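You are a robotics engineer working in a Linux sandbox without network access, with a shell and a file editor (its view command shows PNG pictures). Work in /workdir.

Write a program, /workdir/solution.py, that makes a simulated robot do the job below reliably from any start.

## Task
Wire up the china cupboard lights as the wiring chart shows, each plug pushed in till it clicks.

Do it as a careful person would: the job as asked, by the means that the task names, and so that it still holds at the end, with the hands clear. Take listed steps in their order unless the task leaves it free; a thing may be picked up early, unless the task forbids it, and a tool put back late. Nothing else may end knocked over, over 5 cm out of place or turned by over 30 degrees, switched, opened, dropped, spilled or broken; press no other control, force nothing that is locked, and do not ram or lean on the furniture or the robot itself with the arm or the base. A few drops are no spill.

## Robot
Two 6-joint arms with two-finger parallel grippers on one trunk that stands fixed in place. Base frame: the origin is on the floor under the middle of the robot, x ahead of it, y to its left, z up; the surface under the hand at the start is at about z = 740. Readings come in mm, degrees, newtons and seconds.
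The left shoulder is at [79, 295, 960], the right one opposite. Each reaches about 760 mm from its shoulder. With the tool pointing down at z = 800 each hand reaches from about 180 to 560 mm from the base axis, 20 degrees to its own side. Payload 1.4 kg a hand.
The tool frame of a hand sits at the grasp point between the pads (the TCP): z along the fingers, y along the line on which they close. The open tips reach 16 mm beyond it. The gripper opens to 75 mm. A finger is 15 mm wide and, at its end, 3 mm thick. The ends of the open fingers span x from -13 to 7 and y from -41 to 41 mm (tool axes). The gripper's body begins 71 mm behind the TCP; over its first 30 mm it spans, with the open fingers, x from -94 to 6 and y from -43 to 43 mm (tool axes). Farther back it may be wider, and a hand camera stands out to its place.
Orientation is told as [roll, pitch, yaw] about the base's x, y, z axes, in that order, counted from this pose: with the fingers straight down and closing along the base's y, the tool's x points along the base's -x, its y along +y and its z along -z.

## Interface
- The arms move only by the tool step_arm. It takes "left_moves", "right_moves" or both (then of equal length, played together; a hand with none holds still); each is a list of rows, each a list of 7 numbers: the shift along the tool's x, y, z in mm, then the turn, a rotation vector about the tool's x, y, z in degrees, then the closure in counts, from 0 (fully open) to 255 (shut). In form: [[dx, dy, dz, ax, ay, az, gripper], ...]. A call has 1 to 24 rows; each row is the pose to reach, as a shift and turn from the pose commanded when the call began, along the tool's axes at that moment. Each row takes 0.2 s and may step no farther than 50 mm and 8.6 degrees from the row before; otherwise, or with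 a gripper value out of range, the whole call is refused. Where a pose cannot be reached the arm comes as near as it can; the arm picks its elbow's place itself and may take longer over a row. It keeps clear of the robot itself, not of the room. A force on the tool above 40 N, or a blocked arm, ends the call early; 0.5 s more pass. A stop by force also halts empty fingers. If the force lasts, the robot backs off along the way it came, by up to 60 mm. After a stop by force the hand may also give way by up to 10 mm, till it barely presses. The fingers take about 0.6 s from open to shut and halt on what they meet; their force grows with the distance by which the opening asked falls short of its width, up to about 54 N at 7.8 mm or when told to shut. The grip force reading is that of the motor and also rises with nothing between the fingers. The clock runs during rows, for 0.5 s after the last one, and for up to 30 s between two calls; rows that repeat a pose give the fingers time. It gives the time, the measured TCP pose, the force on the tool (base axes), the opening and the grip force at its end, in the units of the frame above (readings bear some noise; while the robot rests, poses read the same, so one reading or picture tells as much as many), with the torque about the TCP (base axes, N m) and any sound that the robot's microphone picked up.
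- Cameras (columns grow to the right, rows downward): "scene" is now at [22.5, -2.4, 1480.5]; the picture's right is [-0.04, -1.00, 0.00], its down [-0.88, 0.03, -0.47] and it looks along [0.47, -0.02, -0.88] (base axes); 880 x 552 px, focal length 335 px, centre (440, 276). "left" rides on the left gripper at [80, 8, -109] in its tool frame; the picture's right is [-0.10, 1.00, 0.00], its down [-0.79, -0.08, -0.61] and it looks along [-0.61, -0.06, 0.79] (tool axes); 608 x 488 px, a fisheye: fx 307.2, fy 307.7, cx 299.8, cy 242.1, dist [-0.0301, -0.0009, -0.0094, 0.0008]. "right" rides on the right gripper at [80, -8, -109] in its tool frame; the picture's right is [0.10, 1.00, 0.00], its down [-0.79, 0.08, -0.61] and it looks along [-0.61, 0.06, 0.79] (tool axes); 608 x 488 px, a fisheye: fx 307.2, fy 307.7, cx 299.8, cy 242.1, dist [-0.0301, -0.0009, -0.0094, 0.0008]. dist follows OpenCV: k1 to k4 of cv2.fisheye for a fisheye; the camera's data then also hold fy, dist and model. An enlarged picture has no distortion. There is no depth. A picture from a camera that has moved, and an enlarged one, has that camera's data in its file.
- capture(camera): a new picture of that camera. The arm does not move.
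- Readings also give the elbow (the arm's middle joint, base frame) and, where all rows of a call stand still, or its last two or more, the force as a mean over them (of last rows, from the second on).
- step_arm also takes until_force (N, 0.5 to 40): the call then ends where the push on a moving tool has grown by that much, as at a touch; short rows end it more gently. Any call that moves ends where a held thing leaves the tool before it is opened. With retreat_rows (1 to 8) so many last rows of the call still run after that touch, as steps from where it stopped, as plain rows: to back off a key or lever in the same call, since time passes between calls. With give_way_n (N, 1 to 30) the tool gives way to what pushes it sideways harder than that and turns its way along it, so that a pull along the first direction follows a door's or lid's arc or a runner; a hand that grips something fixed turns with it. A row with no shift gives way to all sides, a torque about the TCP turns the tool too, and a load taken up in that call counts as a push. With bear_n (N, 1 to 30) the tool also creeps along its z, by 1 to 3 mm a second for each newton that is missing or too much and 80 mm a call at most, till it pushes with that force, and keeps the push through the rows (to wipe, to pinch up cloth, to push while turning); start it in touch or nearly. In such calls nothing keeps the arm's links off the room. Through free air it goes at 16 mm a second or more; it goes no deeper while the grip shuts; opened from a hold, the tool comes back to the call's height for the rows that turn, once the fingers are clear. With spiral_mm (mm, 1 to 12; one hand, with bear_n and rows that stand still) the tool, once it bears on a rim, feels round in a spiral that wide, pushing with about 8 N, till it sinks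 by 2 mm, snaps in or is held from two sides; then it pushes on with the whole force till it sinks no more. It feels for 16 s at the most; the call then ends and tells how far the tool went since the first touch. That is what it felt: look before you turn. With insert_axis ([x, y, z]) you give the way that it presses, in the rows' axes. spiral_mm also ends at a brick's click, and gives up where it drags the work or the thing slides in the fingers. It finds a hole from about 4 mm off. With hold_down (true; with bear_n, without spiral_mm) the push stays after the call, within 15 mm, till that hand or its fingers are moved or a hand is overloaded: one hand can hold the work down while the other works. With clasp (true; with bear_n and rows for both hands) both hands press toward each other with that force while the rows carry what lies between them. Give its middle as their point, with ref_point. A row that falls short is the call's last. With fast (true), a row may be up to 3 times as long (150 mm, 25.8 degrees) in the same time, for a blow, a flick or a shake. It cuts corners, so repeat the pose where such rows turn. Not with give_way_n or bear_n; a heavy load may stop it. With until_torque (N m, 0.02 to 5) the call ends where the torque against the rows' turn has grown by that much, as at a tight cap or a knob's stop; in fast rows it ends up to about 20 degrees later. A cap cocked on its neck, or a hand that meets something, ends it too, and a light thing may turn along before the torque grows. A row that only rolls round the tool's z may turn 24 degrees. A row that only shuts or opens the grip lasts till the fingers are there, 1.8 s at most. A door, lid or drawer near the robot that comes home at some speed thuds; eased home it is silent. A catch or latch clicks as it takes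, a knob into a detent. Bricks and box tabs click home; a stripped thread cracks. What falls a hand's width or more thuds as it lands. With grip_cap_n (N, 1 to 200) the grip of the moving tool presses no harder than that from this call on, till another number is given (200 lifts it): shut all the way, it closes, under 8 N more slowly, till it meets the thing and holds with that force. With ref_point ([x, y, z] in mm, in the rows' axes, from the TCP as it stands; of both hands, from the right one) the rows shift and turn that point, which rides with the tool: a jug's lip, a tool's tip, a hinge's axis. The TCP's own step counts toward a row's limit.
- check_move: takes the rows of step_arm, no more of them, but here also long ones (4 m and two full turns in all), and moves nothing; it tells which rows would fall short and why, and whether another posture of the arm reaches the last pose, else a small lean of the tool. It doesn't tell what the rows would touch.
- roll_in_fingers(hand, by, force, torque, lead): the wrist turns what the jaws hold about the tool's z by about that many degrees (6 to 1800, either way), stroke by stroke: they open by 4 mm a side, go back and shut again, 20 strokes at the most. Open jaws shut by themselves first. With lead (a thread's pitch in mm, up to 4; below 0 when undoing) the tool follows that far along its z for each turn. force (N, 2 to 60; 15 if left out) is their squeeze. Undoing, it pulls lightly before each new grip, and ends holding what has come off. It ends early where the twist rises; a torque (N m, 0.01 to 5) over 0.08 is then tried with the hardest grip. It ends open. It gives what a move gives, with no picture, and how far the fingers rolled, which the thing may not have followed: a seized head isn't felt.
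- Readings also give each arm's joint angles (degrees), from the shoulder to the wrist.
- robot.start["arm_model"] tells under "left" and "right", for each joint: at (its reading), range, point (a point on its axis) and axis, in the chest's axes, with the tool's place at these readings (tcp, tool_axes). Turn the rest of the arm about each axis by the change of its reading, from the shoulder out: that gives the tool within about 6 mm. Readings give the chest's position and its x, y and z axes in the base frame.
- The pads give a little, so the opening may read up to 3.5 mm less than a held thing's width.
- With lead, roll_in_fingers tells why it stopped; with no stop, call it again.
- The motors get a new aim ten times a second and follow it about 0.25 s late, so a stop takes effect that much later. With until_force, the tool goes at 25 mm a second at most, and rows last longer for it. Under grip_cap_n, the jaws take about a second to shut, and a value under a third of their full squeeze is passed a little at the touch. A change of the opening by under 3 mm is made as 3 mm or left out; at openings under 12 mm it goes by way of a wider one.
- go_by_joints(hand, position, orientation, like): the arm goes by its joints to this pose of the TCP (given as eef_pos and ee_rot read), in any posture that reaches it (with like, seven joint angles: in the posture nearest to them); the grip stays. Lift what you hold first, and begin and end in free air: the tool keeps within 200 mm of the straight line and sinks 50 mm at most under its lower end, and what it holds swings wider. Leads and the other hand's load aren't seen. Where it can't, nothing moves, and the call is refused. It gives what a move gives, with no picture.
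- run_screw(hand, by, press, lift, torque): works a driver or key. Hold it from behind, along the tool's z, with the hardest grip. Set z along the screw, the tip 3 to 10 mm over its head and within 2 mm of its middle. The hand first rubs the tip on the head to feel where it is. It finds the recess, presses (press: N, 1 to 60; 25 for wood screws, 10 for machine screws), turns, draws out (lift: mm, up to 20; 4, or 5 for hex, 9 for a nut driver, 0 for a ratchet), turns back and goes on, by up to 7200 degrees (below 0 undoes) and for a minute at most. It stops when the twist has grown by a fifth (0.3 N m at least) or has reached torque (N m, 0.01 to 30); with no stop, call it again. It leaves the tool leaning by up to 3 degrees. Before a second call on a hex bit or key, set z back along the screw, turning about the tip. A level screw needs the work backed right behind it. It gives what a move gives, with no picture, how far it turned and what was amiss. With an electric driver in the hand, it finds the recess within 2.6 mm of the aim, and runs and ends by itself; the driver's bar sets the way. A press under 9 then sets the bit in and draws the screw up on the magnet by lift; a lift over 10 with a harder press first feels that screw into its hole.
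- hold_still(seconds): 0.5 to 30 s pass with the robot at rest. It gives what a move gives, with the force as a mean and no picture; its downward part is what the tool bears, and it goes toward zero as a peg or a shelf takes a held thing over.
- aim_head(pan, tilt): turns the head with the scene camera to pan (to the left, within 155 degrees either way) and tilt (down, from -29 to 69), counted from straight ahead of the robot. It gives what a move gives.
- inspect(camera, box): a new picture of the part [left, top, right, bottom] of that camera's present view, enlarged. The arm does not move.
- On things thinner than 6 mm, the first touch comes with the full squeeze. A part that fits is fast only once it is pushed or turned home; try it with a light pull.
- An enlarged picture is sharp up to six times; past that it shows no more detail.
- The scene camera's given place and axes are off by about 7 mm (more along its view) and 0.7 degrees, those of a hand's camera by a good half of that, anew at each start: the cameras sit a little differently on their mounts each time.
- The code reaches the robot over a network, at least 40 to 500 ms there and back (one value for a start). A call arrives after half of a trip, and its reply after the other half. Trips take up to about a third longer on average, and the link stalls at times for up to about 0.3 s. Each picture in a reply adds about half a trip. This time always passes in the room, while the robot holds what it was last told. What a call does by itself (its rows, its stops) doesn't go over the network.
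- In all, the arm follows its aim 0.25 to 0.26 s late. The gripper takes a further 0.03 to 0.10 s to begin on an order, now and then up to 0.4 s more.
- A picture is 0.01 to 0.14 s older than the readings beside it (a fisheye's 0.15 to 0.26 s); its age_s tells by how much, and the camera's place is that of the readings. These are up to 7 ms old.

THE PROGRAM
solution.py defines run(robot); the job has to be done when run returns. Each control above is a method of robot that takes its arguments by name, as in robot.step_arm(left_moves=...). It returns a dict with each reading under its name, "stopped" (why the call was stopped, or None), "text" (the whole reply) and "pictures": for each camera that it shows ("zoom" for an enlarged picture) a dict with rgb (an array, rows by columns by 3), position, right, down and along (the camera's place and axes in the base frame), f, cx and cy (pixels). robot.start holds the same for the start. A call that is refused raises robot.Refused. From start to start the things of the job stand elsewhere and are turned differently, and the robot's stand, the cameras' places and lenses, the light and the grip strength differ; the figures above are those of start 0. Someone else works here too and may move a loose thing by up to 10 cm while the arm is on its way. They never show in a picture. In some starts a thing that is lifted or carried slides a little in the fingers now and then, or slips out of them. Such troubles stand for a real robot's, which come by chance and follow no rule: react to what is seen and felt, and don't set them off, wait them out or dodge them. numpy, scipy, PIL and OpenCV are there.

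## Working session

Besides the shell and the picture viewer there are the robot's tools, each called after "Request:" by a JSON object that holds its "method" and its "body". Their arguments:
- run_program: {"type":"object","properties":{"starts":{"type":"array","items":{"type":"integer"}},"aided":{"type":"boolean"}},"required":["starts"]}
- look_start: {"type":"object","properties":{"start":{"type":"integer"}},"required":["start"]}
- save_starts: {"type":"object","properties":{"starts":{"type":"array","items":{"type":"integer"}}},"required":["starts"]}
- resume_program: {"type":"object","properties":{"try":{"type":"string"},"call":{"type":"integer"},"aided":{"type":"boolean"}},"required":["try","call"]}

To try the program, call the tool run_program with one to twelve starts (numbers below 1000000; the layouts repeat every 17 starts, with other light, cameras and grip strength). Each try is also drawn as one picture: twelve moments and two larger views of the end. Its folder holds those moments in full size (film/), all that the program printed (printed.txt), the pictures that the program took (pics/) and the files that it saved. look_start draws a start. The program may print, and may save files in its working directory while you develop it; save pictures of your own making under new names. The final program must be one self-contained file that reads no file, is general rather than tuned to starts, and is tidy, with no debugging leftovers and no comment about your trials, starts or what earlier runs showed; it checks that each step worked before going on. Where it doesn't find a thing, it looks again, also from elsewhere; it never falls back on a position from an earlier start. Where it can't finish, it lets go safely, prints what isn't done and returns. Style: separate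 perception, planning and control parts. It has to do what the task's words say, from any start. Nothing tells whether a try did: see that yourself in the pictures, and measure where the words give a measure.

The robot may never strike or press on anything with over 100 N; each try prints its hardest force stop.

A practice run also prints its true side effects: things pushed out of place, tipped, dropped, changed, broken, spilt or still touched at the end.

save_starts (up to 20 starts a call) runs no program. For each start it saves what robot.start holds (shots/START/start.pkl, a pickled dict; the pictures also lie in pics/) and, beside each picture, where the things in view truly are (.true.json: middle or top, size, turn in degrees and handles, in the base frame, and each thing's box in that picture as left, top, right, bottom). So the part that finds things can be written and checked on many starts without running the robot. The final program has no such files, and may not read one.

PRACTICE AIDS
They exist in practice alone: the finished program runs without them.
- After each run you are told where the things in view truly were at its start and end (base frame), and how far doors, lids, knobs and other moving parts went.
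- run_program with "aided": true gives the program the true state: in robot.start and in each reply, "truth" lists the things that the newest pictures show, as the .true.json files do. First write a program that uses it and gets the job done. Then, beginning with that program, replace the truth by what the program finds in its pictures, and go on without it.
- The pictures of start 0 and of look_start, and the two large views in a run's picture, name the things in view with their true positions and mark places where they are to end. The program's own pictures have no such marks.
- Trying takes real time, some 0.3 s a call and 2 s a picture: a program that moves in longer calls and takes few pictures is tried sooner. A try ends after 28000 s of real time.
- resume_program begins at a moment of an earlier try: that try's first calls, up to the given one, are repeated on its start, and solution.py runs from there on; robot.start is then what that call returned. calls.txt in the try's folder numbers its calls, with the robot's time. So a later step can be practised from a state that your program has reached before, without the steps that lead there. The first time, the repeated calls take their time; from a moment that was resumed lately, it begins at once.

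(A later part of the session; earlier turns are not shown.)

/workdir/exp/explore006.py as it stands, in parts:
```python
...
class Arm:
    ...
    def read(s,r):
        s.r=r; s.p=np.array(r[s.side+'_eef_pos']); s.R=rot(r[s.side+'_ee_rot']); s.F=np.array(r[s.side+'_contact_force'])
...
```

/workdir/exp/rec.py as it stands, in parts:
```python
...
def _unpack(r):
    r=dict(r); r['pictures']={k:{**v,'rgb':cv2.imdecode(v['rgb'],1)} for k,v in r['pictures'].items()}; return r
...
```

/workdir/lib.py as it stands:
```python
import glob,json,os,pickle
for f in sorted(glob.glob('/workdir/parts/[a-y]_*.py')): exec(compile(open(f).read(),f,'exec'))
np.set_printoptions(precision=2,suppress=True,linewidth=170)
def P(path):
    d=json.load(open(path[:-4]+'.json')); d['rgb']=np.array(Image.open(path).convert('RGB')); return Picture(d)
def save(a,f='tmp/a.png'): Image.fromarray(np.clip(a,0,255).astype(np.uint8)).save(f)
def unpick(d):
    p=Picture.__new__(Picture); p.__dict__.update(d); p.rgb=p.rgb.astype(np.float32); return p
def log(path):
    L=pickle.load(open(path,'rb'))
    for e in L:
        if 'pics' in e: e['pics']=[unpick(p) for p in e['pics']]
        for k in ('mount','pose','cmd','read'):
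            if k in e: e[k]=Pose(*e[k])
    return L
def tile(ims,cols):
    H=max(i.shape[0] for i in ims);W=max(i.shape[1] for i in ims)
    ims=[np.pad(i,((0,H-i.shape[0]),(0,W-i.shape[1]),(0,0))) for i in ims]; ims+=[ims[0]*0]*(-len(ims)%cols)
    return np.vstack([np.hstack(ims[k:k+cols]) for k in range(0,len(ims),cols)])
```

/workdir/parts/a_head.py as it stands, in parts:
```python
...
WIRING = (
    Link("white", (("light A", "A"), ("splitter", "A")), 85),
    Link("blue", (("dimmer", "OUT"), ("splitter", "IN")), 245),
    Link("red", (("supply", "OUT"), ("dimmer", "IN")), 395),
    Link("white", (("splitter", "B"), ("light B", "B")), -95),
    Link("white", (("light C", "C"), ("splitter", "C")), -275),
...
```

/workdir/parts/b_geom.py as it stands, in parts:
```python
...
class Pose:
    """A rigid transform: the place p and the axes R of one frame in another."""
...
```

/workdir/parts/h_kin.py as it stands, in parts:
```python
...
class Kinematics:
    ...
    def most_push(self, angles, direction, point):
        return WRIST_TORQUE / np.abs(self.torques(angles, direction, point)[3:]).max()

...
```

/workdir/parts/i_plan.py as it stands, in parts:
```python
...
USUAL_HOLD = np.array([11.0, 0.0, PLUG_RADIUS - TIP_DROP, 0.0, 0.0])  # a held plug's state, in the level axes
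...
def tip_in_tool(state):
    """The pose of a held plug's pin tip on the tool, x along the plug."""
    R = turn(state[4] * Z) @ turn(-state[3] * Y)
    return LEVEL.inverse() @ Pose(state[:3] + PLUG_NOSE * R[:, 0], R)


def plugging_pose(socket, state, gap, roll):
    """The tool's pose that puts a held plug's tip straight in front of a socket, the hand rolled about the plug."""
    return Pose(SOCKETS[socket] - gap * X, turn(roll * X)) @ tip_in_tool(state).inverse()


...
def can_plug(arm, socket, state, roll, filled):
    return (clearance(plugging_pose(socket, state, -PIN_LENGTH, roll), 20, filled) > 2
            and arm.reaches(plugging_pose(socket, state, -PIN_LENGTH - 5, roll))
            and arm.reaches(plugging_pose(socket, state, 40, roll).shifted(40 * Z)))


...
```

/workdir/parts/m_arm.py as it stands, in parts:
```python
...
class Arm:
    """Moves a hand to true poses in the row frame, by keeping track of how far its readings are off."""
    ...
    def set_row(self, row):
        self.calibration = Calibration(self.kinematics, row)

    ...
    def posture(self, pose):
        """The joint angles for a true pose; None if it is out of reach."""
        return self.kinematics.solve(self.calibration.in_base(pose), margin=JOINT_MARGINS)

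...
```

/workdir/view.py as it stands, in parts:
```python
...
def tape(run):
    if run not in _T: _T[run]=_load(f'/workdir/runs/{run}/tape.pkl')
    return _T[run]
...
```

```bash
cd /workdir && cat parts/e_hand.py; cat view.py; cat exp/rec.py
```

```text
# ======================================================================================
# Perception: the hand's own fingers, and the plug between them
# ======================================================================================

FINGERTIP = np.array([8.3, 1.7, 13.0])
FINGER_PARTS = (
    [(x, y, 18) for x in (7, -6) for y in (0, 4.5)] + [(10, 0, -10), (8, 10, -6), (-22, 0, -3), (-20, 6, -3)],
    [(10, 0, -10), (8, 10, -6), (-22, 0, -3), (14, 0, -66), (12, 28, -57), (12, 28, -70), (-60, 0, -47), (-84, 20, -58)],
)
PALM = [(x, y, z) for x, z in ((14, -66), (14, -110), (-95, -58), (-95, -110)) for y in (-58, 58)]


def hand_mask(picture, mount, opening):
    """Where the hand hides the room in its own camera's picture; mount is the camera's pose on the tool."""
    mask = np.zeros(picture.rgb.shape[:2], np.uint8)
    parts = [(np.array(part) + [0, opening / 2 - 0.4, 0]) * [1, side, 1] for part in FINGER_PARTS for side in (-1, 1)]
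    for corners in parts + [np.array(PALM, float)]:
        steps = np.linspace(0, 1, 7)[:, None]
        points = np.vstack([a + steps * (b - a) for a, b in itertools.combinations(corners, 2)])
        points = mount.inverse()(points)
        pixels = picture.pixels(points[points[:, 2] > 10])
        cv2.fillConvexPoly(mask, cv2.convexHull(np.round(pixels).astype(np.int32)), 1)
    return mask.astype(np.float32)


def find_fingertips(pictures, mount, opening):
    """The camera's true pose on the tool, from the two fingertips that stay dark in all these pictures; or None."""
    picture = pictures[0]
    brightness = cv2.GaussianBlur(np.max([p.rgb for p in pictures], axis=(0, 3)), (0, 0), 1.0)
    tips = np.array([(FINGERTIP + [0, opening / 2, 0]) * [1, side, 1] for side in (-1, 1)])
    rays = []
    for tip in tips:
        u, v = np.round(picture.pixels(mount.inverse()(tip))).astype(int)
        n = int(0.1 * picture.focal[0])
        left, top = max(u - n, 0), max(v - n, 0)
        window = brightness[top:v + 2 * n, left:u + n]
        dark, light = np.percentile(window, 3), np.median(window)
        labels, _ = ndimage.label(window < (dark + light) / 2)
        finger = labels == np.argmax(np.bincount(labels[-1], minlength=2)[1:]) + 1
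        rows, columns = np.nonzero(finger)
        if light < 1.6 * dark or len(rows) < 30 or rows.min() == 0:
            return None
        end = rows <= rows.min() + 0.004 * picture.focal[0]
        if np.ptp(columns[end]) > 0.04 * picture.focal[0]:
            return None
        rays.append(mount.R @ picture.rays([left + columns[end].mean(), top + rows.min() - 0.5]))
    across = [np.eye(3) - np.outer(ray, ray) for ray in rays]
    place = np.linalg.solve(sum(across), sum(a @ tip for a, tip in zip(across, tips)))
    return Pose(place, mount.R) if np.linalg.norm(place - mount.p) < 28 else None


PlugFit = namedtuple("PlugFit", "state middle axis support")
PLUG_SHADES = {"white": (1.0, 0.0, 0.0), "red": (0.6, -0.6, 0.0), "blue": (-0.6, 0.0, 0.6)}
FRONT_ARC = np.linspace(-62, 62, 24)
REAR_ARCS = np.r_[np.linspace(-135, -78, 14), np.linspace(78, 135, 14)]


class PlugOutline:
    """Fits the front and rear rims of a held plug to the edges in the hand camera's enlarged picture.

    A plug's state is its middle and the rise and yaw of its axis, in the frame that the camera's pose is in.
    """

    def __init__(self, picture, camera, colour):
        self.picture, self.camera = picture, camera
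        self.shade = cv2.GaussianBlur(np.log(picture.rgb + 25) @ np.float32(PLUG_SHADES[colour]), (0, 0), 1.2)

    @staticmethod
    def axis(state):
        rise = np.radians(state[3])
        return np.cos(rise) * heading(state[4]) + np.sin(rise) * Z

    def rims(self, state):
        """Pixels along the two rims, and the outward directions there."""
        axis, aside = self.axis(state), self.camera.p - state[:3]
        towards = unit(aside - axis * (aside @ axis))
        along = np.r_[np.ones_like(FRONT_ARC), -np.ones_like(REAR_ARCS)][:, None] * (PLUG_LENGTH / 2 - PLUG_CHAMFER)
        angles = np.radians(np.r_[FRONT_ARC, REAR_ARCS])[:, None] + np.array([0.0, 0.01])[:, None, None]
        radial = np.cos(angles) * towards + np.sin(angles) * np.cross(axis, towards)
        pixels, onward = self.picture.pixels(self.camera.inverse()(state[:3] + along * axis + PLUG_RADIUS * radial))
        return pixels, unit(onward - pixels) @ [[0, -1], [1, 0]]

    def search(self, states, sideways, upways):
        """The best few of these states, each also shifted across the view by up to so many pixels."""
        gx, gy = (cv2.Sobel(self.shade, -1, *order) / 8 for order in ((1, 0), (0, 1)))
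        maps = []
        for angle in np.arange(24) * np.pi / 12:
            c, s = np.cos(angle), np.sin(angle)
            fall = np.maximum(-(c * gx + s * gy) - np.abs(c * gy - s * gx), 0).astype(np.float32)
            sharp = np.maximum(fall - cv2.blur(fall, (11, 11)), 0)
            spread = cv2.GaussianBlur(cv2.dilate(sharp / (sharp + 0.008), np.ones((3, 3))), (0, 0), 1.2)
            maps.append(np.pad(spread[::2, ::2], 1))
        maps = np.array(maps)
        shifts = np.array(list(itertools.product(range(-sideways // 2, sideways // 2 + 1),
                                                 range(-upways // 2, upways // 2 + 1))))
        found = []
        for state in states:
            pixels, normals = self.rims(state)
            bins = np.round(np.arctan2(normals[:, 1], normals[:, 0]) * 12 / np.pi).astype(int) % 24
            at = np.clip(np.round(pixels / 2).astype(int) + 1 + shifts[:, None], 0, np.array(maps.shape[:0:-1]) - 1)
            scores = maps[bins, at[..., 1], at[..., 0]].mean(axis=1)
            middle = self.camera.inverse()(state[:3])
            moved = self.picture.rays(self.picture.pixels(middle) + 2 * shifts[scores.argmax()])
            swing = self.camera.R @ np.degrees(np.cross(unit(middle), moved))
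            found.append((scores.max(), np.r_[self.camera(moved * np.linalg.norm(middle)), state[3] - swing[1], state[4]]))
        return [state for _, state in sorted(found, key=lambda f: -f[0])[:5]]

    def refine(self, state, expected, spread):
        """Pull the rims on to the nearest edges, held near the expected state by its spread."""
        for reach in (8, 5, 4, 3, 3):
            pixels, normals = self.rims(state)
            steps = np.arange(-reach - 1, reach + 1.1, 0.5)
            profile = self.picture.sample(pixels[:, None] + steps[:, None] * normals[:, None], self.shade)
            fall = np.maximum(profile[:, :-2] - profile[:, 2:], 0)
            best = np.clip(np.argmax(fall * (1 - 0.4 * (steps[1:-1] / reach) ** 2), axis=1), 1, fall.shape[1] - 2)
            a, b, c = (fall[np.arange(len(best)), best + k] for k in (-1, 0, 1))
            miss = steps[1:-1][best] + np.clip(0.25 * (a - c) / np.minimum(a - 2 * b + c, -1e-9), -0.5, 0.5)
            trust = b ** 2 / (b ** 2 + 0.012 ** 2) * self.picture.shows(pixels) * (np.abs(miss) < reach)
            jacobian = np.stack([((self.rims(state + step)[0] - pixels) * normals).sum(axis=1) / 0.02
                                 for step in 0.02 * np.eye(5)], axis=1)
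            change = np.zeros(5)
            for _ in range(5):
                weight = trust / (1 + ((miss - jacobian @ change) / max(1.8, reach / 3)) ** 2)
                change = np.linalg.solve(jacobian.T @ (weight[:, None] * jacobian) + np.diag(spread ** -2.0),
                                         jacobian.T @ (weight * miss) + (expected - state) / spread ** 2)
            state = state + change
        support = min(weight[:len(FRONT_ARC)].mean(), weight[len(FRONT_ARC):].mean())
        return PlugFit(state, state[:3], self.axis(state), float(support))

    def fit(self, expected):
        """The plug's pose near the expected state; its support is over a half where both rims are clearly seen."""
        ray = unit(expected[:3] - self.camera.p)
        states = [expected + np.r_[depth * ray, rise, 0]
                  for depth in range(-16, 13, 4) for rise in np.arange(-14, 20, 1.2)]
        spread = np.array([10, 3, 10, 15, 3.0])
        return max((self.refine(state, expected, spread) for state in self.search(states, 40, 100)),
                   key=lambda fit: fit.support)
# usage: view.py run:call ... [cols=N] [w=608]  (pictures from tapes; hand pictures are turned upright)
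exec(open('/workdir/lib.py').read())
exec(open('/workdir/exp/rec.py').read().split('_run=run')[0])
import sys
_T={}
def tape(run):
    if run not in _T: _T[run]=_load(f'/workdir/runs/{run}/tape.pkl')
    return _T[run]
def pic(run,n): return list(_unpack(tape(run)[n][2])['pictures'].values())[0]
def top(run,n):
    pics=[Picture(pic(run,k)) for k in (n-2,n-1,n)]
    g=Pose([520,-70,740],np.eye(3)).inverse()@pics[0].stated_pose
    cam=locate_camera(pics,g,g.p,[60,120,15,.6,.6,3],(200,110))[0]
    return pics,cam
if __name__=='__main__':
    o=dict(cols=3,w=500); ims=[]
    for a in sys.argv[1:]:
        if '=' in a: k,v=a.split('='); o[k]=int(v); continue
        run,ns=a.split(':'); run=run if 'start' in run else run.replace('_','_start')
        for n in ns.split(','):
            if n[0]=='s':
                pics,cam=top(run,int(n[1:])); xs,ys=np.mgrid[60:-290:-0.75,550:-470:-0.75]; pts=np.stack([xs,ys,0*xs+6],-1); im=np.zeros(pts.shape,np.float32)
                for p in pics:
                    px=p.pixels(cam.inverse()(pts)); m=p.shows(px); im[m]=p.sample(px)[m]
            else:
                e=tape(run)[int(n)]; im=pic(run,int(n))['rgb']
                if e[1].get('camera')!='scene': im=im[::-1,::-1]
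            im=np.ascontiguousarray(cv2.resize(im,None,fx=o['w']/im.shape[1],fy=o['w']/im.shape[1],interpolation=cv2.INTER_AREA)).astype(np.float32)
            im=255*(im/255)**0.75
            cv2.putText(im,f'{run} {n}',(4,14),0,0.45,(255,255,0),1); ims.append(im)
    save(tile(ims,o['cols']))

# ---- practice only: record and replay
import pickle as _pk, json as _js, os as _os, glob as _gl, io as _io
np.set_printoptions(precision=1,suppress=True,linewidth=170)
def _pack(r):
    r=dict(r); r['pictures']={k:{**v,'rgb':cv2.imencode('.png',np.asarray(v['rgb'],np.uint8),[cv2.IMWRITE_PNG_COMPRESSION,1])[1]} for k,v in (r.get('pictures') or {}).items()}; return r
def _unpack(r):
    r=dict(r); r['pictures']={k:{**v,'rgb':cv2.imdecode(v['rgb'],1)} for k,v in r['pictures'].items()}; return r
def _load(path):
    out=[]
    with open(path,'rb') as f:
        try:
            while True: out.append(_pk.load(f))
        except (EOFError,_pk.UnpicklingError): pass
    return out
class EndOfTape(BaseException): pass
class Tape:
    def __init__(s,robot,old=None,upto=0):
        s.robot,s.n,s.old=robot,0,[]
        s.Refused=robot.Refused if robot else type('Refused',(Exception,),{})
        if robot and robot.start['clock']>0:
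            j=_js.load(open('/workdir/exp/resume.json')); old,upto=j['try'],j['call']
        if old: s.old=_load(f'/workdir/runs/{old}/tape.pkl')[:upto+1]
        s.out=open('tape.pkl','wb') if robot else None
        s.start=_unpack(s.old[0][2]) if s.old else robot.start
        s.put(('start',{},_pack(s.start)))
    def put(s,e):
        if s.out: _pk.dump(e,s.out); s.out.flush()
    def __getattr__(s,name):
        def call(**kw):
            s.n+=1
            if s.n<len(s.old):
                e=s.old[s.n]
                if e[0]!=name: print('TAPE MISMATCH',s.n,e[0],name); raise EndOfTape()
                s.put(e); return _unpack(e[2])
            if not s.robot: raise EndOfTape()
            r=getattr(s.robot,name)(**kw); s.put((name,kw,_pack(r))); return r
        return call
_run=run
def run(robot):
    import builtins,traceback
    log=open('log.txt','w'); t=Tape(robot)
    def p(*a):
        builtins.print(t.n,*a,file=log,flush=True)
        if str(a[0]).startswith(('END','Not done','All ')): builtins.print(*a)
    globals()['print']=p
    _run(t)
```

```bash
cd /workdir && python view.py cols=3 w=480 023_3:157,161,304,356,362,368,547,620,717
```

```text
(no output)
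```

View /workdir/tmp/a.png

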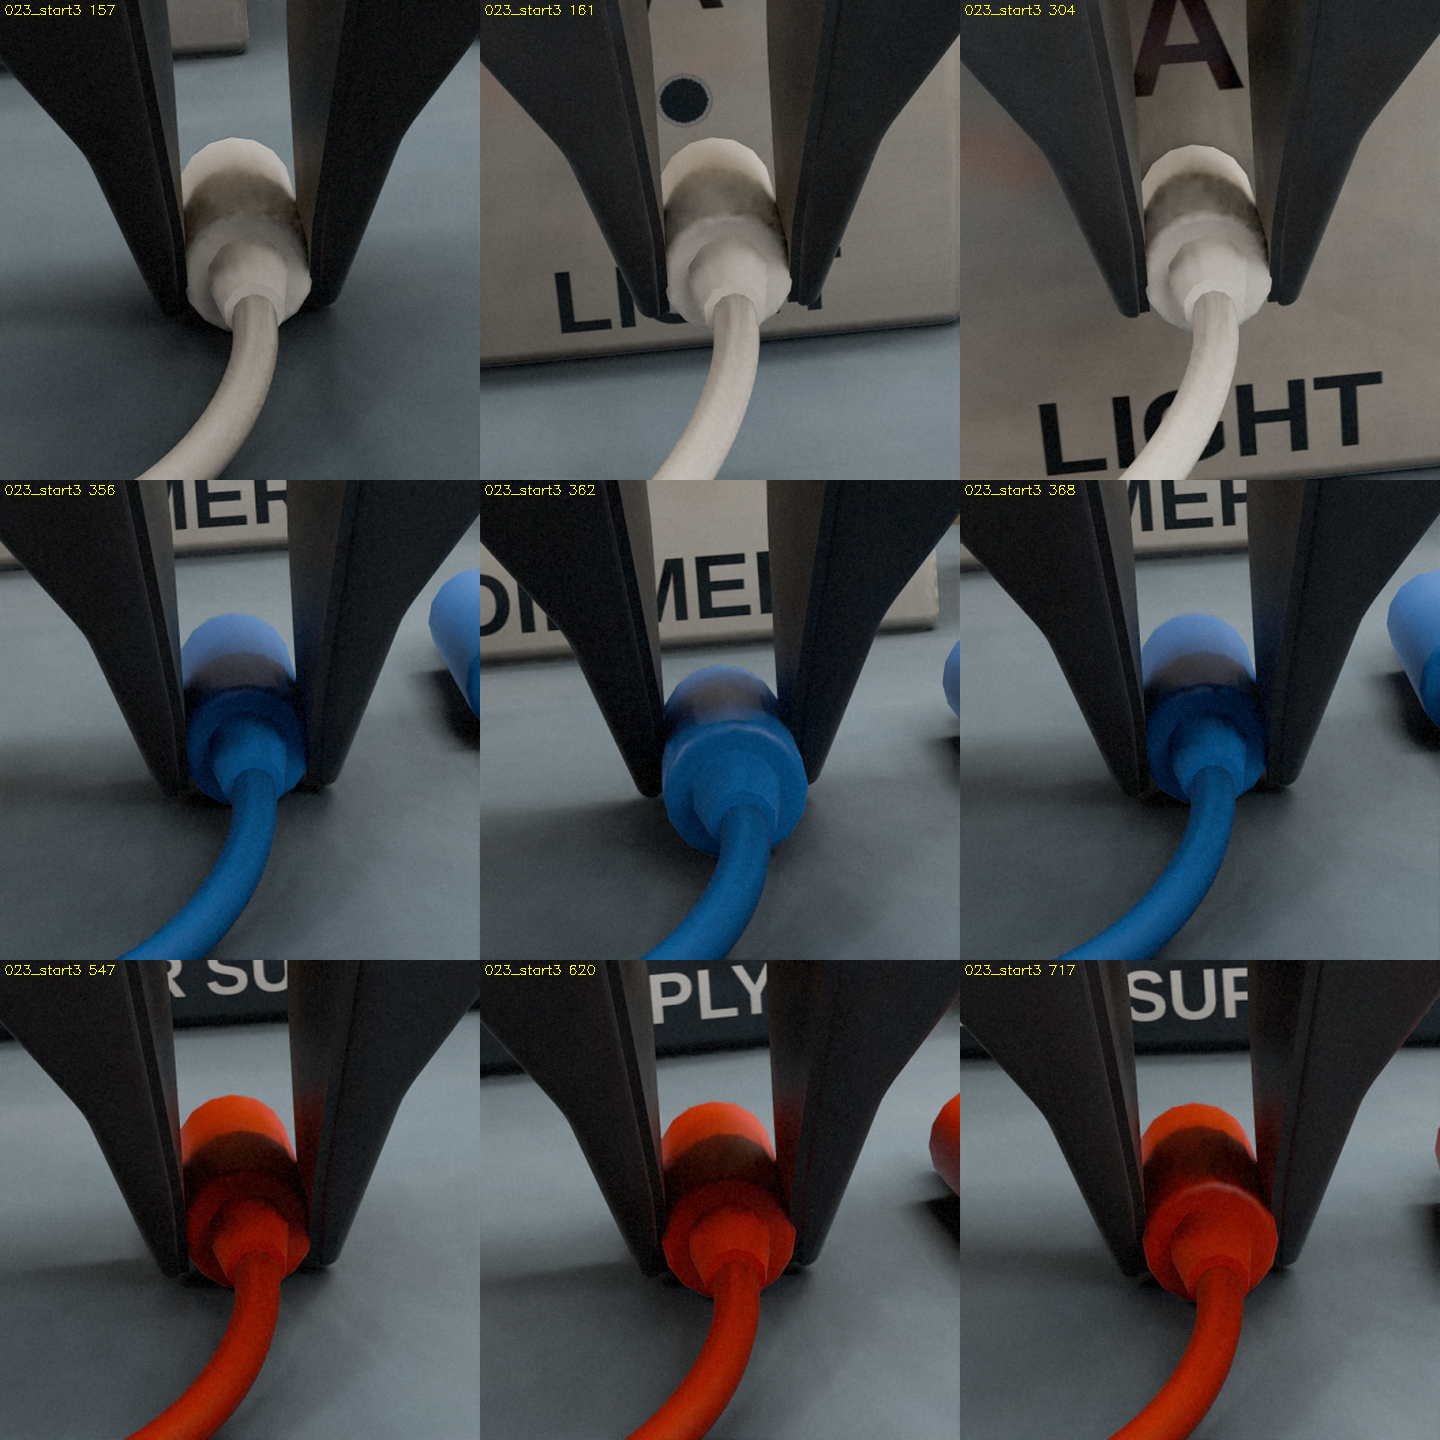

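```bash
cd /workdir && cat lib.py | head -30; cat tmp/lay.py | head -40; cat > tmp/rolls.py <<'EOF'
exec(open('/workdir/view.py').read().split("if __name__")[0])
start=_unpack(tape('023_start3')[0][2])
class R: pass
r=R(); r.start=start
arms=[Arm(r,s) for s in ('left','right')]
for rx,ry in ((485,10),(535,10),(485,-90),(535,-140),(485,-190),(535,-190)):
    print('row',rx,ry)
    for a in arms: a.set_row(Pose([rx,ry,740],np.eye(3)))
    filled=[]
    for link in WIRING:
        for s in link.sockets:
            out=[]
            for a in arms:
                t=''
                for roll in (-55,-45,-38,-30,-20,-10,0,10,20,30,38,45,55):
                    if can_plug(a,s,USUAL_HOLD,roll,filled):
                        q=a.posture(plugging_pose(s,USUAL_HOLD,-5,roll)); t+=' %2d'%min(99,a.kinematics.most_push(q,X,tip_in_tool(USUAL_HOLD).p))
                    else: t+='  .'
                out.append(t)
            print('%-22s'%(s,),' |'.join(out)); filled.append(s)
EOF
python tmp/rolls.py
```

```text
import glob,json,os,pickle
for f in sorted(glob.glob('/workdir/parts/[a-y]_*.py')): exec(compile(open(f).read(),f,'exec'))
np.set_printoptions(precision=2,suppress=True,linewidth=170)
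def P(path):
    d=json.load(open(path[:-4]+'.json')); d['rgb']=np.array(Image.open(path).convert('RGB')); return Picture(d)
def save(a,f='tmp/a.png'): Image.fromarray(np.clip(a,0,255).astype(np.uint8)).save(f)
def unpick(d):
    p=Picture.__new__(Picture); p.__dict__.update(d); p.rgb=p.rgb.astype(np.float32); return p
def log(path):
    L=pickle.load(open(path,'rb'))
    for e in L:
        if 'pics' in e: e['pics']=[unpick(p) for p in e['pics']]
        for k in ('mount','pose','cmd','read'):
            if k in e: e[k]=Pose(*e[k])
    return L
def tile(ims,cols):
    H=max(i.shape[0] for i in ims);W=max(i.shape[1] for i in ims)
    ims=[np.pad(i,((0,H-i.shape[0]),(0,W-i.shape[1]),(0,0))) for i in ims]; ims+=[ims[0]*0]*(-len(ims)%cols)
    return np.vstack([np.hstack(ims[k:k+cols]) for k in range(0,len(ims),cols)])
exec(open('view.py').read().split("if __name__")[0])
import time
class Rb: pass
def fake(colour,y):
    l=copy.copy(U); dy=y-U.line[:,1].mean(); dx=-215-U.line[:,0].min()
    n=Lead(tuple(Plug(colour,p.middle+[dx,dy,0],p.yaw) for p in U.plugs),Cord(5,U.cord.path+[dx,dy])); return n
import copy
pics,cam=top('020_start0',116); U=next(l for l in Survey(pics,cam,{}).leads if l.colour=='red')
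print([p.middle for p in U.plugs],U.line.min(0),U.line.max(0))
for s in [0,1,2,3,5,6,7,8,9,10,11,12,4,15]:
    if s in (4,15): pics,cam=top(f'018_start{s}',7)
    else:
        pics=[P(f) for f in sorted(glob.glob(f'runs/005_start{s}/pics/*zoom.png'))]
        g=Pose([530,-80,740],np.eye(3)).inverse()@pics[0].stated_pose
        cam=locate_camera(pics,g,g.p,[60,120,15,.6,.6,3],(200,110))[0]
    sv=Survey(pics,cam,{}); row=pics[0].stated_pose@cam.inverse(); row=Pose([*row.p[:2],740],turn(yaw_of(row.R[:,0])*Z))
    rb=Rb(); rb.start=pickle.load(open(f'shots/{s}/start.pkl','rb')); arms=[Arm(rb,k) for k in ('left','right')]
    for a in arms: a.set_row(row)
    t=time.time(); lay=Layout(arms); out=[]; ts=[]
    for _ in range(14):
        f=lay.next_lift(sv); ts.append(time.time()-t); t=time.time()
        if f is None: break
        ok=all(f.arm.reaches(between(a,b,q)) for a,b in zip([f.rising[-1]]+f.crossing,f.crossing) for q in (.3,.6,1))
        out.append('%s:%s%d>%d(%d%s%s)'%(f.arm.side[0].upper(),f.lead.colour[0],f.lead.line[:,1].mean(),f.place,np.degrees(np.arcsin(f.rising[0].R[2,0])),'c'*len(f.lead.covers),'' if ok else '!'))
        sv.leads.remove(f.lead)
        for l in sv.leads: l.covers=[c for c in l.covers if c[0] is not f.lead]
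        sv.leads.append(fake(f.lead.colour,f.place))
    print(s,row.p[:2].round(),*out,'t%.0f/%.0f'%(ts[0],sum(ts)))
row 485 10
('light A', 'A')         . 29 26 24 23 22 23 23 25 27 29 32  . |  .  .  .  .  .  .  . 35 36 35 34 33  .
('splitter', 'A')        . 33 30 28 27 26 27 28 30 33 36 39  . |  .  .  .  . 32 30 29 29 29 31 33 36  .
('dimmer', 'OUT')        . 28 26 24 22 21 21 22 23 25 27  .  . |  .  .  .  .  .  .  .  .  .  . 33  .  .
('splitter', 'IN')       .  . 29 27 25 25 25 26 28 31 34 37  . |  .  .  .  .  . 32 31 30 31 32 35 35  .
('supply', 'OUT')       36 31 29 26 24 23 22 22 23 24 26 28  . |  .  .  .  .  .  .  .  .  .  .  .  .  .
('dimmer', 'IN')         . 29 26 24 23 22 21 21 22 24 26 28  . |  .  .  .  .  .  .  .  .  .  .  .  .  .
('splitter', 'B')        . 35 32 30 28 28 28 30 32 34  .  .  . |  .  . 37 33 31 29 28 27 28 29 31 34  .
('light B', 'B')         . 33 34 36 35 35  .  .  .  .  .  .  . |  . 32 30 27 25 24 23 23 23 25 26 29  .
('light C', 'C')         . 32  .  .  .  .  .  .  .  .  .  .  . |  . 29 26 24 23 22 21 21 22 24 26 28 33
('splitter', 'C')        . 36 34 31 30 30 30 31 33  .  .  .  . |  . 38 34 32 29 27 26 26 26 27 29  .  .
row 535 10
('light A', 'A')         . 29 26 24 23 22 22 23 24 26 28 31  . |  .  .  .  .  .  .  .  . 33 35 35 34  .
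('splitter', 'A')        . 32 29 27 26 25 26 26 28 30  .  .  . |  .  .  .  .  . 28 27 27 28 29 31 34  .
('dimmer', 'OUT')        . 28 26 24 22 21 21 22 23 24 26  .  . |  .  .  .  .  .  .  .  .  .  .  .  .  .
('splitter', 'IN')       .  . 28 26 25 24 24 25 27 29 31 34  . |  .  .  .  .  .  . 29 29 29 31 33 36  .
('supply', 'OUT')       35 30 28 26 24 23 22 22 23 24 26 28  . |  .  .  .  .  .  .  .  .  .  .  .  .  .
('dimmer', 'IN')         . 28 26 24 23 22 21 21 22 24 26 28  . |  .  .  .  .  .  .  .  .  .  .  .  .  .
('splitter', 'B')        . 33 31 28 27 27 27 28 29  .  .  .  . |  .  .  . 31 29 27 26 26 26 28 30 33  .
('light B', 'B')         . 34 35 34 33  .  .  .  .  .  .  .  . |  . 31 29 26 24 23 22 22 23 24 26 29  .
('light C', 'C')         .  .  .  .  .  .  .  .  .  .  .  .  . |  . 28 26 24 22 22 21 21 22 24 26 28 33
('splitter', 'C')        . 35 32 30 28 28 28 29  .  .  .  .  . |  .  . 32 30 27 26 25 25 25 27 29  .  .
row 485 -90
('light A', 'A')         . 31 29 27 25 25 25 26 28 31 34 37  . |  .  .  .  .  . 32 31 30 31 32 35 35  .
('splitter', 'A')        . 35 35 32 31 30 31 32  .  .  .  .  . |  . 37 33 31 28 26 25 25 25 27 29 31  .
('dimmer', 'OUT')        . 29 26 24 23 22 23 23 25 27 29  .  . |  .  .  .  .  .  .  . 35 36 35 34  .  .
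('splitter', 'IN')       .  . 33 31 29 29 29 30 32  .  .  .  . |  .  . 36 32 30 28 27 26 27 28 30 33  .
('supply', 'OUT')       33 29 26 24 23 22 21 21 22 24 26 28  . |  .  .  .  .  .  .  .  .  .  .  .  .  .
('dimmer', 'IN')         . 28 26 24 22 22 22 22 24 26 28 30  . |  .  .  .  .  .  .  .  . 35 34 33 32  .
('splitter', 'B')        . 34 36 34 33 32 33  .  .  .  .  .  . |  . 35 32 29 27 25 24 24 24 26 27 30  .
('light B', 'B')         . 32 33  .  .  .  .  .  .  .  .  .  . |  . 29 27 25 23 22 21 21 22 24 26 28  .
('light C', 'C')         .  .  .  .  .  .  .  .  .  .  .  .  . |  . 28 26 24 23 22 22 23 24 26 28 30 35
('splitter', 'C')        . 33 35 36 35 34  .  .  .  .  .  .  . |  . 33 30 28 25 24 23 23 23 25 27  .  .
row 535 -140
('light A', 'A')         . 32 30 28 26 26 26 27 28 31  .  .  . |  .  .  .  . 30 28 27 27 27 29 31 34  .
('splitter', 'A')        . 35 35 33 31 30  .  .  .  .  .  .  . |  . 32 30 27 25 24 23 23 24 25 27 29  .
('dimmer', 'OUT')        . 29 27 25 24 23 23 24 25 27 30  .  . |  .  .  .  .  .  .  . 30 31 33 35  .  .
('splitter', 'IN')       .  . 33 31 29 29 29  .  .  .  .  .  . |  .  . 31 29 26 25 24 24 25 26 28 30  .
('supply', 'OUT')       33 28 26 24 22 21 21 22 23 24 26 29  . |  .  .  .  .  .  .  .  .  .  .  . 33  .
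('dimmer', 'IN')         . 29 26 24 23 22 22 23 24 26 28 31  . |  .  .  .  .  .  .  .  . 33 35 35 34  .
('splitter', 'B')        . 34 35 34 33  .  .  .  .  .  .  .  . |  . 31 29 26 24 23 22 22 23 24 26 29  .
('light B', 'B')         .  .  .  .  .  .  .  .  .  .  .  .  . |  . 28 26 24 22 21 21 22 22 24 26 28  .
('light C', 'C')         .  .  .  .  .  .  .  .  .  .  .  .  . |  . 29 26 24 23 22 22 23 24 26 29 31 36
('splitter', 'C')        . 33 35 36  .  .  .  .  .  .  .  .  . |  . 30 28 25 24 22 22 22 23 24 26  .  .
row 485 -190
('light A', 'A')         . 36 33 31 29 29 29 30 32  .  .  .  . |  . 39 36 32 30 28 27 26 27 28 30 33  .
('splitter', 'A')        . 33 34 35 36 35  .  .  .  .  .  .  . |  . 32 29 27 25 23 23 22 23 24 26 29  .
('dimmer', 'OUT')        . 31 29 27 25 25 25 26 28 31 34  .  . |  .  .  .  .  . 32 31 30 31 32 35  .  .
('splitter', 'IN')       .  . 35 35 34 33 34  .  .  .  .  .  . |  .  . 31 28 26 24 24 23 24 25 27 29  .
('supply', 'OUT')       33 28 26 24 23 22 22 23 24 26 28 30  . |  .  .  .  .  .  .  .  . 36 35 33 33  .
('dimmer', 'IN')         . 30 27 25 24 24 24 25 26 29 31 34  . |  .  .  .  .  .  . 33 33 33 35 35 34  .
('splitter', 'B')        . 33 33 35 36  .  .  .  .  .  .  .  . |  . 30 28 26 24 23 22 22 23 24 26 28  .
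('light B', 'B')         .  .  .  .  .  .  .  .  .  .  .  .  . |  . 28 26 24 22 22 21 22 23 25 27 30  .
('light C', 'C')         .  .  .  .  .  .  .  .  .  .  .  .  . |  . 30 27 26 24 24 24 25 27 29 32 35 40
('splitter', 'C')        . 32 33 34  .  .  .  .  .  .  .  .  . |  . 29 27 25 23 22 21 22 22 24 26  .  .
row 535 -190
('light A', 'A')         . 34 31 29 28 27 27 28  .  .  .  .  . |  .  .  . 30 28 26 26 25 26 27 29 32  .
('splitter', 'A')        . 34 35 35 33  .  .  .  .  .  .  .  . |  . 31 28 26 24 23 22 22 23 24 26 29  .
('dimmer', 'OUT')        . 31 28 26 25 24 24 25 27 29 31  .  . |  .  .  .  .  .  . 29 29 29 31 33  .  .
('splitter', 'IN')       .  . 36 33 31 31  .  .  .  .  .  .  . |  .  . 29 27 25 24 23 23 23 25 27 29  .
('supply', 'OUT')       33 28 26 24 22 22 22 22 23 25 27 30  . |  .  .  .  .  .  .  .  .  . 36 34 33  .
('dimmer', 'IN')         . 29 27 25 24 23 23 24 25 27 30 32  . |  .  .  .  .  .  .  . 30 31 33 35 35  .
('splitter', 'B')        . 33 34 36  .  .  .  .  .  .  .  .  . |  . 30 27 25 23 22 22 22 22 24 26 28  .
('light B', 'B')         .  .  .  .  .  .  .  .  .  .  .  .  . |  . 28 26 24 22 22 21 22 23 25 27 29  .
('light C', 'C')         .  .  .  .  .  .  .  .  .  .  .  .  . |  . 30 27 25 24 23 23 24 26 28 30 33 38
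('splitter', 'C')        . 33  .  .  .  .  .  .  .  .  .  .  . |  . 29 27 25 23 22 21 22 22 24 26  .  .
```

```bash
cd /workdir && awk '$1>=365 && $1<=555' runs/023_start9/log.txt | cut -c1-170; awk '$1>=259 && $1<=311' runs/023_start15/log.txt | cut -c1-170
```

```text
367   see [0.8 0.9] 0.95 [ 0.5 -0.5  1.   0.6]
367   opening 30 clutter 0.0
369   down [-0.8 -1.2 -0.9] [-1.4  0.5  2.2]
371   state [ 8.2  0.2 -9.9  0.4  0. ] 0.91 11.2
375   state [ 8.2  0.2 -9.9  0.2  0.1] 0.74 11.2
375   tip [-21.1  -0.6   0. ] [ 0.5 -0.4] [0.6 0.8 0.8 0.3]
378   state [ 8.2  0.2 -9.9  0.3  0. ] 0.91 11.2
378   tip [-2.6  4.2  1.3] [0.2 0.1] [ 0.2  0.1 -0.1  0.2]
381   state [ 8.2  0.2 -9.9  0.4  0.1] 0.91 11.2
381   tip [-4.  -0.6 -1.5] [-0.2 -0.2] [-0.3 -0.1 -0.   0.2]
384   state [ 8.2  0.2 -9.9  0.4  0.1] 0.9 11.2
384   tip [-3.8 -0.3 -1.5] [-0.2 -0.2] [ 0.  -0.  -0.1  0.2]
387   state [ 8.2  0.2 -9.9  0.4  0.1] 0.91 11.2
387   tip [-3.6 -1.6 -1.2] [ 0.2 -0.1] [ 0.2 -0.2 -0.1  0.2]
390   state [ 8.2  0.2 -9.9  0.4  0.1] 0.91 11.2
390   tip [-3.8 -1.7 -1.2] [-0.1 -0.2] [ 0.2 -0.7 -0.1  0.2]
393   state [ 8.2  0.2 -9.9  0.4  0.1] 0.91 11.2
393   tip [-3.1 -2.  -0.4] [-0.2 -0. ] [ 0.5 -1.2  0.1  0.2]
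397   state [ 8.2  0.2 -9.9  0.3  0.1] 0.91 11.2
397   tip [ 0.5 -0.2  2. ] [-0.4  0.1] [-2.1  3.  -0.5  0.2]
397   PUSH ('splitter', 'B') right roll 0 most 25 force 5 False
402   state [  8.1   0.2 -10.2  -3.4   0.2] 0.87 11.2
402   tip [-9.7  0.9 -0.6] [-0.  -3.8] [ 2.1 -3.3  0.7  0.3]
405   state [  8.1   0.2 -10.2  -3.5   0.2] 0.88 11.2
405   tip [-3.2 -0.2  0.9] [-0.1 -0.2] [0.3 0.  0.1 0.2]
409   state [  8.1   0.2 -10.2  -3.5   0.1] 0.88 11.2
409   tip [0.1 1.3 2.5] [0.1 0.3] [-2.4  3.4 -0.5  0.2]
409   PUSH ('splitter', 'B') right roll 0 most 26 force 5 False
414   state [  8.3   0.1 -10.6  -6.1  -0.6] 0.82 11.2
414   tip [-9.9 -1.1 -3.8] [-0.5 -2.6] [ 2.5 -3.3  0.6  0.3]
417   state [  8.    0.1 -10.5  -6.3  -0.5] 0.83 11.2
417   tip [-5.3  1.7  1. ] [-0.  -0.2] [-0.3 -0.3 -0.5  0.3]
420   state [  7.9   0.1 -10.4  -6.3  -0.4] 0.82 11.2
420   tip [-4.5  0.6  2.1] [0.1 0.2] [-0.2  0.9  0.7  0.2]
423   state [  7.6   0.1 -10.3  -6.5  -0.4] 0.83 11.2
423   tip [-2.9  1.6  3.5] [0.3 0.2] [-0.3  1.4  0.3  0.2]
426   state [  7.9   0.2 -10.4  -6.4  -0.3] 0.82 11.2
426   tip [-2.8  1.4  2.5] [0.3 0.4] [-0.1  0.1 -0.2  0.2]
429   state [  7.9   0.2 -10.4  -6.4  -0.2] 0.82 11.2
429   tip [-4.   0.5 -1.3] [0.2 0.1] [0.2 0.2 0.2 0.2]
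432   state [  7.9   0.2 -10.4  -6.3  -0.2] 0.83 11.2
432   tip [-6.2 -1.4 -3.1] [ 0.  -0.6] [-0.  -0.3 -0.5  0.3]
436   state [  7.8   0.2 -10.6  -7.7   0. ] 0.82 11.2
436   tip [1.3 0.  0.2] [ 0.2 -1.7] [-1.5  1.6 -0.5  0.2]
444   PUSH ('splitter', 'B') right roll 0 most 26 force 23 True 9:6/0.9 11:10/2.1 13:8/2.4 15:14/3.0 17:14/3.0 19:16/3.4 21:17/3.9 23:18/7.7
447   state [  7.6   0.2 -10.5  -7.4   0.1] 0.83 11.2
447   tip [8.8 0.  0.1] [ 0.3 -1.5] [ 1.  -1.   1.3  0.2]
454 SURVEY w10[sB -83,-96,-26] w6[-109,-248,-2 -110,-298,0]
454 MOVE right white [-83.7 -96. ] (-36.0, 0) ('light B', 'B') None
457   see [ 2.1 -0.9] 0.95 [ 0.5 -2.   0.4  0.8]
457   opening 30 clutter 0.0
459   down [ 0.8 -0.5 -0.4] [-0.1  0.9  0.8]
461   state [ 8.3  0.2 -9.9  0.1 -0. ] 0.9 11.2
465   state [ 8.4  0.2 -9.9  0.1 -0.1] 0.8 11.2
465   tip [-19.3   3.8   0.3] [-0.1 -0.3] [-0.4  2.   1.1  0.3]
468   state [ 8.3  0.2 -9.9  0.  -0.1] 0.87 11.2
468   tip [-5.1  1.3  2. ] [0.1 0.5] [0.1 0.3 0.  0.2]
471   state [ 8.4  0.2 -9.9  0.2 -0.1] 0.87 11.2
471   tip [-3.9  1.2  0.4] [0.2 0.3] [-0.1  0.  -0.3  0.2]
474   state [ 8.4  0.2 -9.9  0.2 -0.1] 0.88 11.2
474   tip [-2.7 -0.3 -0.5] [ 0.  -0.1] [0.1 0.2 0.  0.3]
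478   state [ 8.3  0.2 -9.9  0.2 -0. ] 0.88 11.2
478   tip [2.6 0.  0.2] [ 0.2 -0.2] [-1.7  0.9 -1.   0.2]
485   PUSH ('light B', 'B') right roll 0 most 22 force 21 True 9:7/1.2 11:10/2.0 13:10/2.9 15:13/3.2 17:16/3.8 19:16/4.9 21:16/7.4
488   state [ 8.3  0.2 -9.9 -0.1 -0.1] 0.87 11.2
488   tip [9.1 0.  0.1] [ 0.  -0.7] [ 1.4 -0.8  1.5  0.2]
495 SURVEY w6[-109,-248,-2 -110,-298,0]
495 MOVE right white [-110.3 -298.4] (-36.0, 0) ('light C', 'C') None
498   see [1.7 0.5] 0.95 [-0.7 -1.7  0.6  0.9]
498   opening 30 clutter 0.0
501   down [ 0.6 -0.   0.8] [-2.8 -0.8  4.9]
503   state [ 5.7  0.2 -9.8 -0.5  0. ] 0.9 11.2
507   down [ 0.2 -1.5  0.6] [-2.1  0.5  2.3]
509   state [ 16.7   0.4 -12.1   3.5  -0.2] 0.6 11.2
513   state [ 17.3   0.4 -12.3   3.9  -0.4] 0.54 11.2
513 SETBACK the plug is not seen between the fingers
516   down [ 0.6 -0.3  0.3] [ 0.8  0.5 -0.3]
523 SURVEY w7[-81,-298,0 -108,-249,6]
523 MOVE right white [ -81.2 -299. ] (-36.0, 0) ('light C', 'C') None
526   see [1.1 0.7] 0.96 [-0.7 -0.8  0.3  0.8]
526   opening 30 clutter 0.0
528   down [ 0.3 -0.8  0. ] [-2.3 -0.1  1.3]
530   state [ 7.3  0.2 -9.8 -0.  -0. ] 0.91 11.2
534   state [ 7.3  0.2 -9.8 -0.  -0.1] 0.85 11.2
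534   tip [-21.7  -0.9  -0.9] [ 0.1 -0.3] [ 0.  -0.3 -0.1  0.5]
537   state [ 7.3  0.2 -9.7 -0.2 -0. ] 0.91 11.2
537   tip [-1.4 -0.8  3.2] [0.1 0.1] [-0.5 -0.5  0.2  0.5]
540   state [ 7.2  0.2 -9.7 -0.1 -0.1] 0.9 11.2
540   tip [-3.3  0.7 -0.2] [-0.3  0. ] [ 0.4  0.3 -0.1  0.6]
544   state [ 7.2  0.2 -9.5  3.2 -0.1] 0.91 11.2
544   tip [2.3 0.1 0.2] [-0.4  3.7] [-1.6 -0.5 -1.1  0.6]
550   PUSH ('light C', 'C') right roll 0 most 23 force 19 True 9:9/2.7 11:9/2.6 13:11/3.0 15:10/3.0 17:16/5.3 19:17/7.0
553   state [ 7.2  0.2 -9.5  0.9 -0. ] 0.92 11.2
553   tip [ 7.8 -0.7  0.7] [-0.5  1.1] [ 0.1 -0.1  1.9  0.6]
259 SURVEY r5[-90,426,6 -86,384,2] b11[dOUT -81,242,12] w7[-90,-68,4 -83,-102,6] w6[-82,-276,8 -86,-243,2]
259 MOVE left blue [-81.8 242.2] (-36.0, 0) ('splitter', 'IN') None
262   see [1.2 0.6] 0.93 [1.4 1.8 0.6 0.8]
262   opening 30 clutter 0.0
264   down [0.  0.4 0.3] [ 0.1 -0.6  0.6]
266   state [  9.2  -0.2 -10.1   0.3  -0.1] 0.79 11.2
270   state [ 10.4  -0.3 -10.4   0.4  -0. ] 0.8 11.2
270   tip [-19.7   2.   -0.4] [0.1 0.3] [-1.   0.5 -0.9  0.3]
273   state [ 11.2  -0.3 -10.7   1.    0.2] 0.76 11.2
273   tip [-0.5 -1.5  0.4] [0.1 0.8] [-0.1 -0.2 -0.3  0.2]
276   state [ 11.8  -0.4 -10.9   1.4  -0. ] 0.78 11.2
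276   tip [-2.5  1.1 -2.9] [-0.3  0.3] [ 0.2  0.  -0.3  0.2]
279   state [ 11.5  -0.4 -10.9   1.   -0. ] 0.85 11.2
279   tip [-5.5  3.7 -4. ] [ 0.1 -0.8] [0.5 0.8 0.1 0.2]
282   state [ 11.6  -0.4 -10.8   1.2  -0.1] 0.79 11.2
282   tip [-3.3  0.9  0.3] [0.1 0.2] [ 1.2  1.  -0.3  0.2]
286   state [ 11.5  -0.4 -10.8   1.2   0. ] 0.85 11.2
286   tip [ 2.  -3.9  8.3] [0.2 1.1] [-3.7 -2.8  0.2  0.2]
286   PUSH ('splitter', 'IN') left roll 0 most 33 force 5 False
291   state [ 11.3  -0.3 -10.7   1.1   0. ] 0.79 11.2
291   tip [-11.6   0.2  -0.1] [ 0.1 -0.2] [3.8 2.7 0.1 0.3]
294   state [ 11.5  -0.4 -10.8   1.1  -0. ] 0.82 11.2
294   tip [-6.2 -5.9  7.6] [-0.   0.6] [-2.  -1.8  0.3  0.3]
297   state [ 11.4  -0.3 -10.8   1.    0. ] 0.83 11.2
297   tip [-9.8  0.6 -3.8] [-0.1 -0.3] [0.5 0.4 0.  0.2]
300   state [ 11.8  -0.4 -10.9   1.5  -0. ] 0.73 11.2
300   tip [-5.3  1.  -0.1] [-0.1  0.4] [-0.5 -0.6  0.   0.2]
304   state [ 11.   -0.3 -10.9  -2.6   0.1] 0.8 11.2
304   tip [ 3.1  0.  -0.1] [ 0.2 -3. ] [-2.  -1.   0.2  0.2]
311   PUSH ('splitter', 'IN') left roll 0 most 33 force 21 True 9:8/4.6 11:8/5.2 13:13/5.7 15:13/6.5 17:10/7.1 19:15/7.7 21:15/11.6
```

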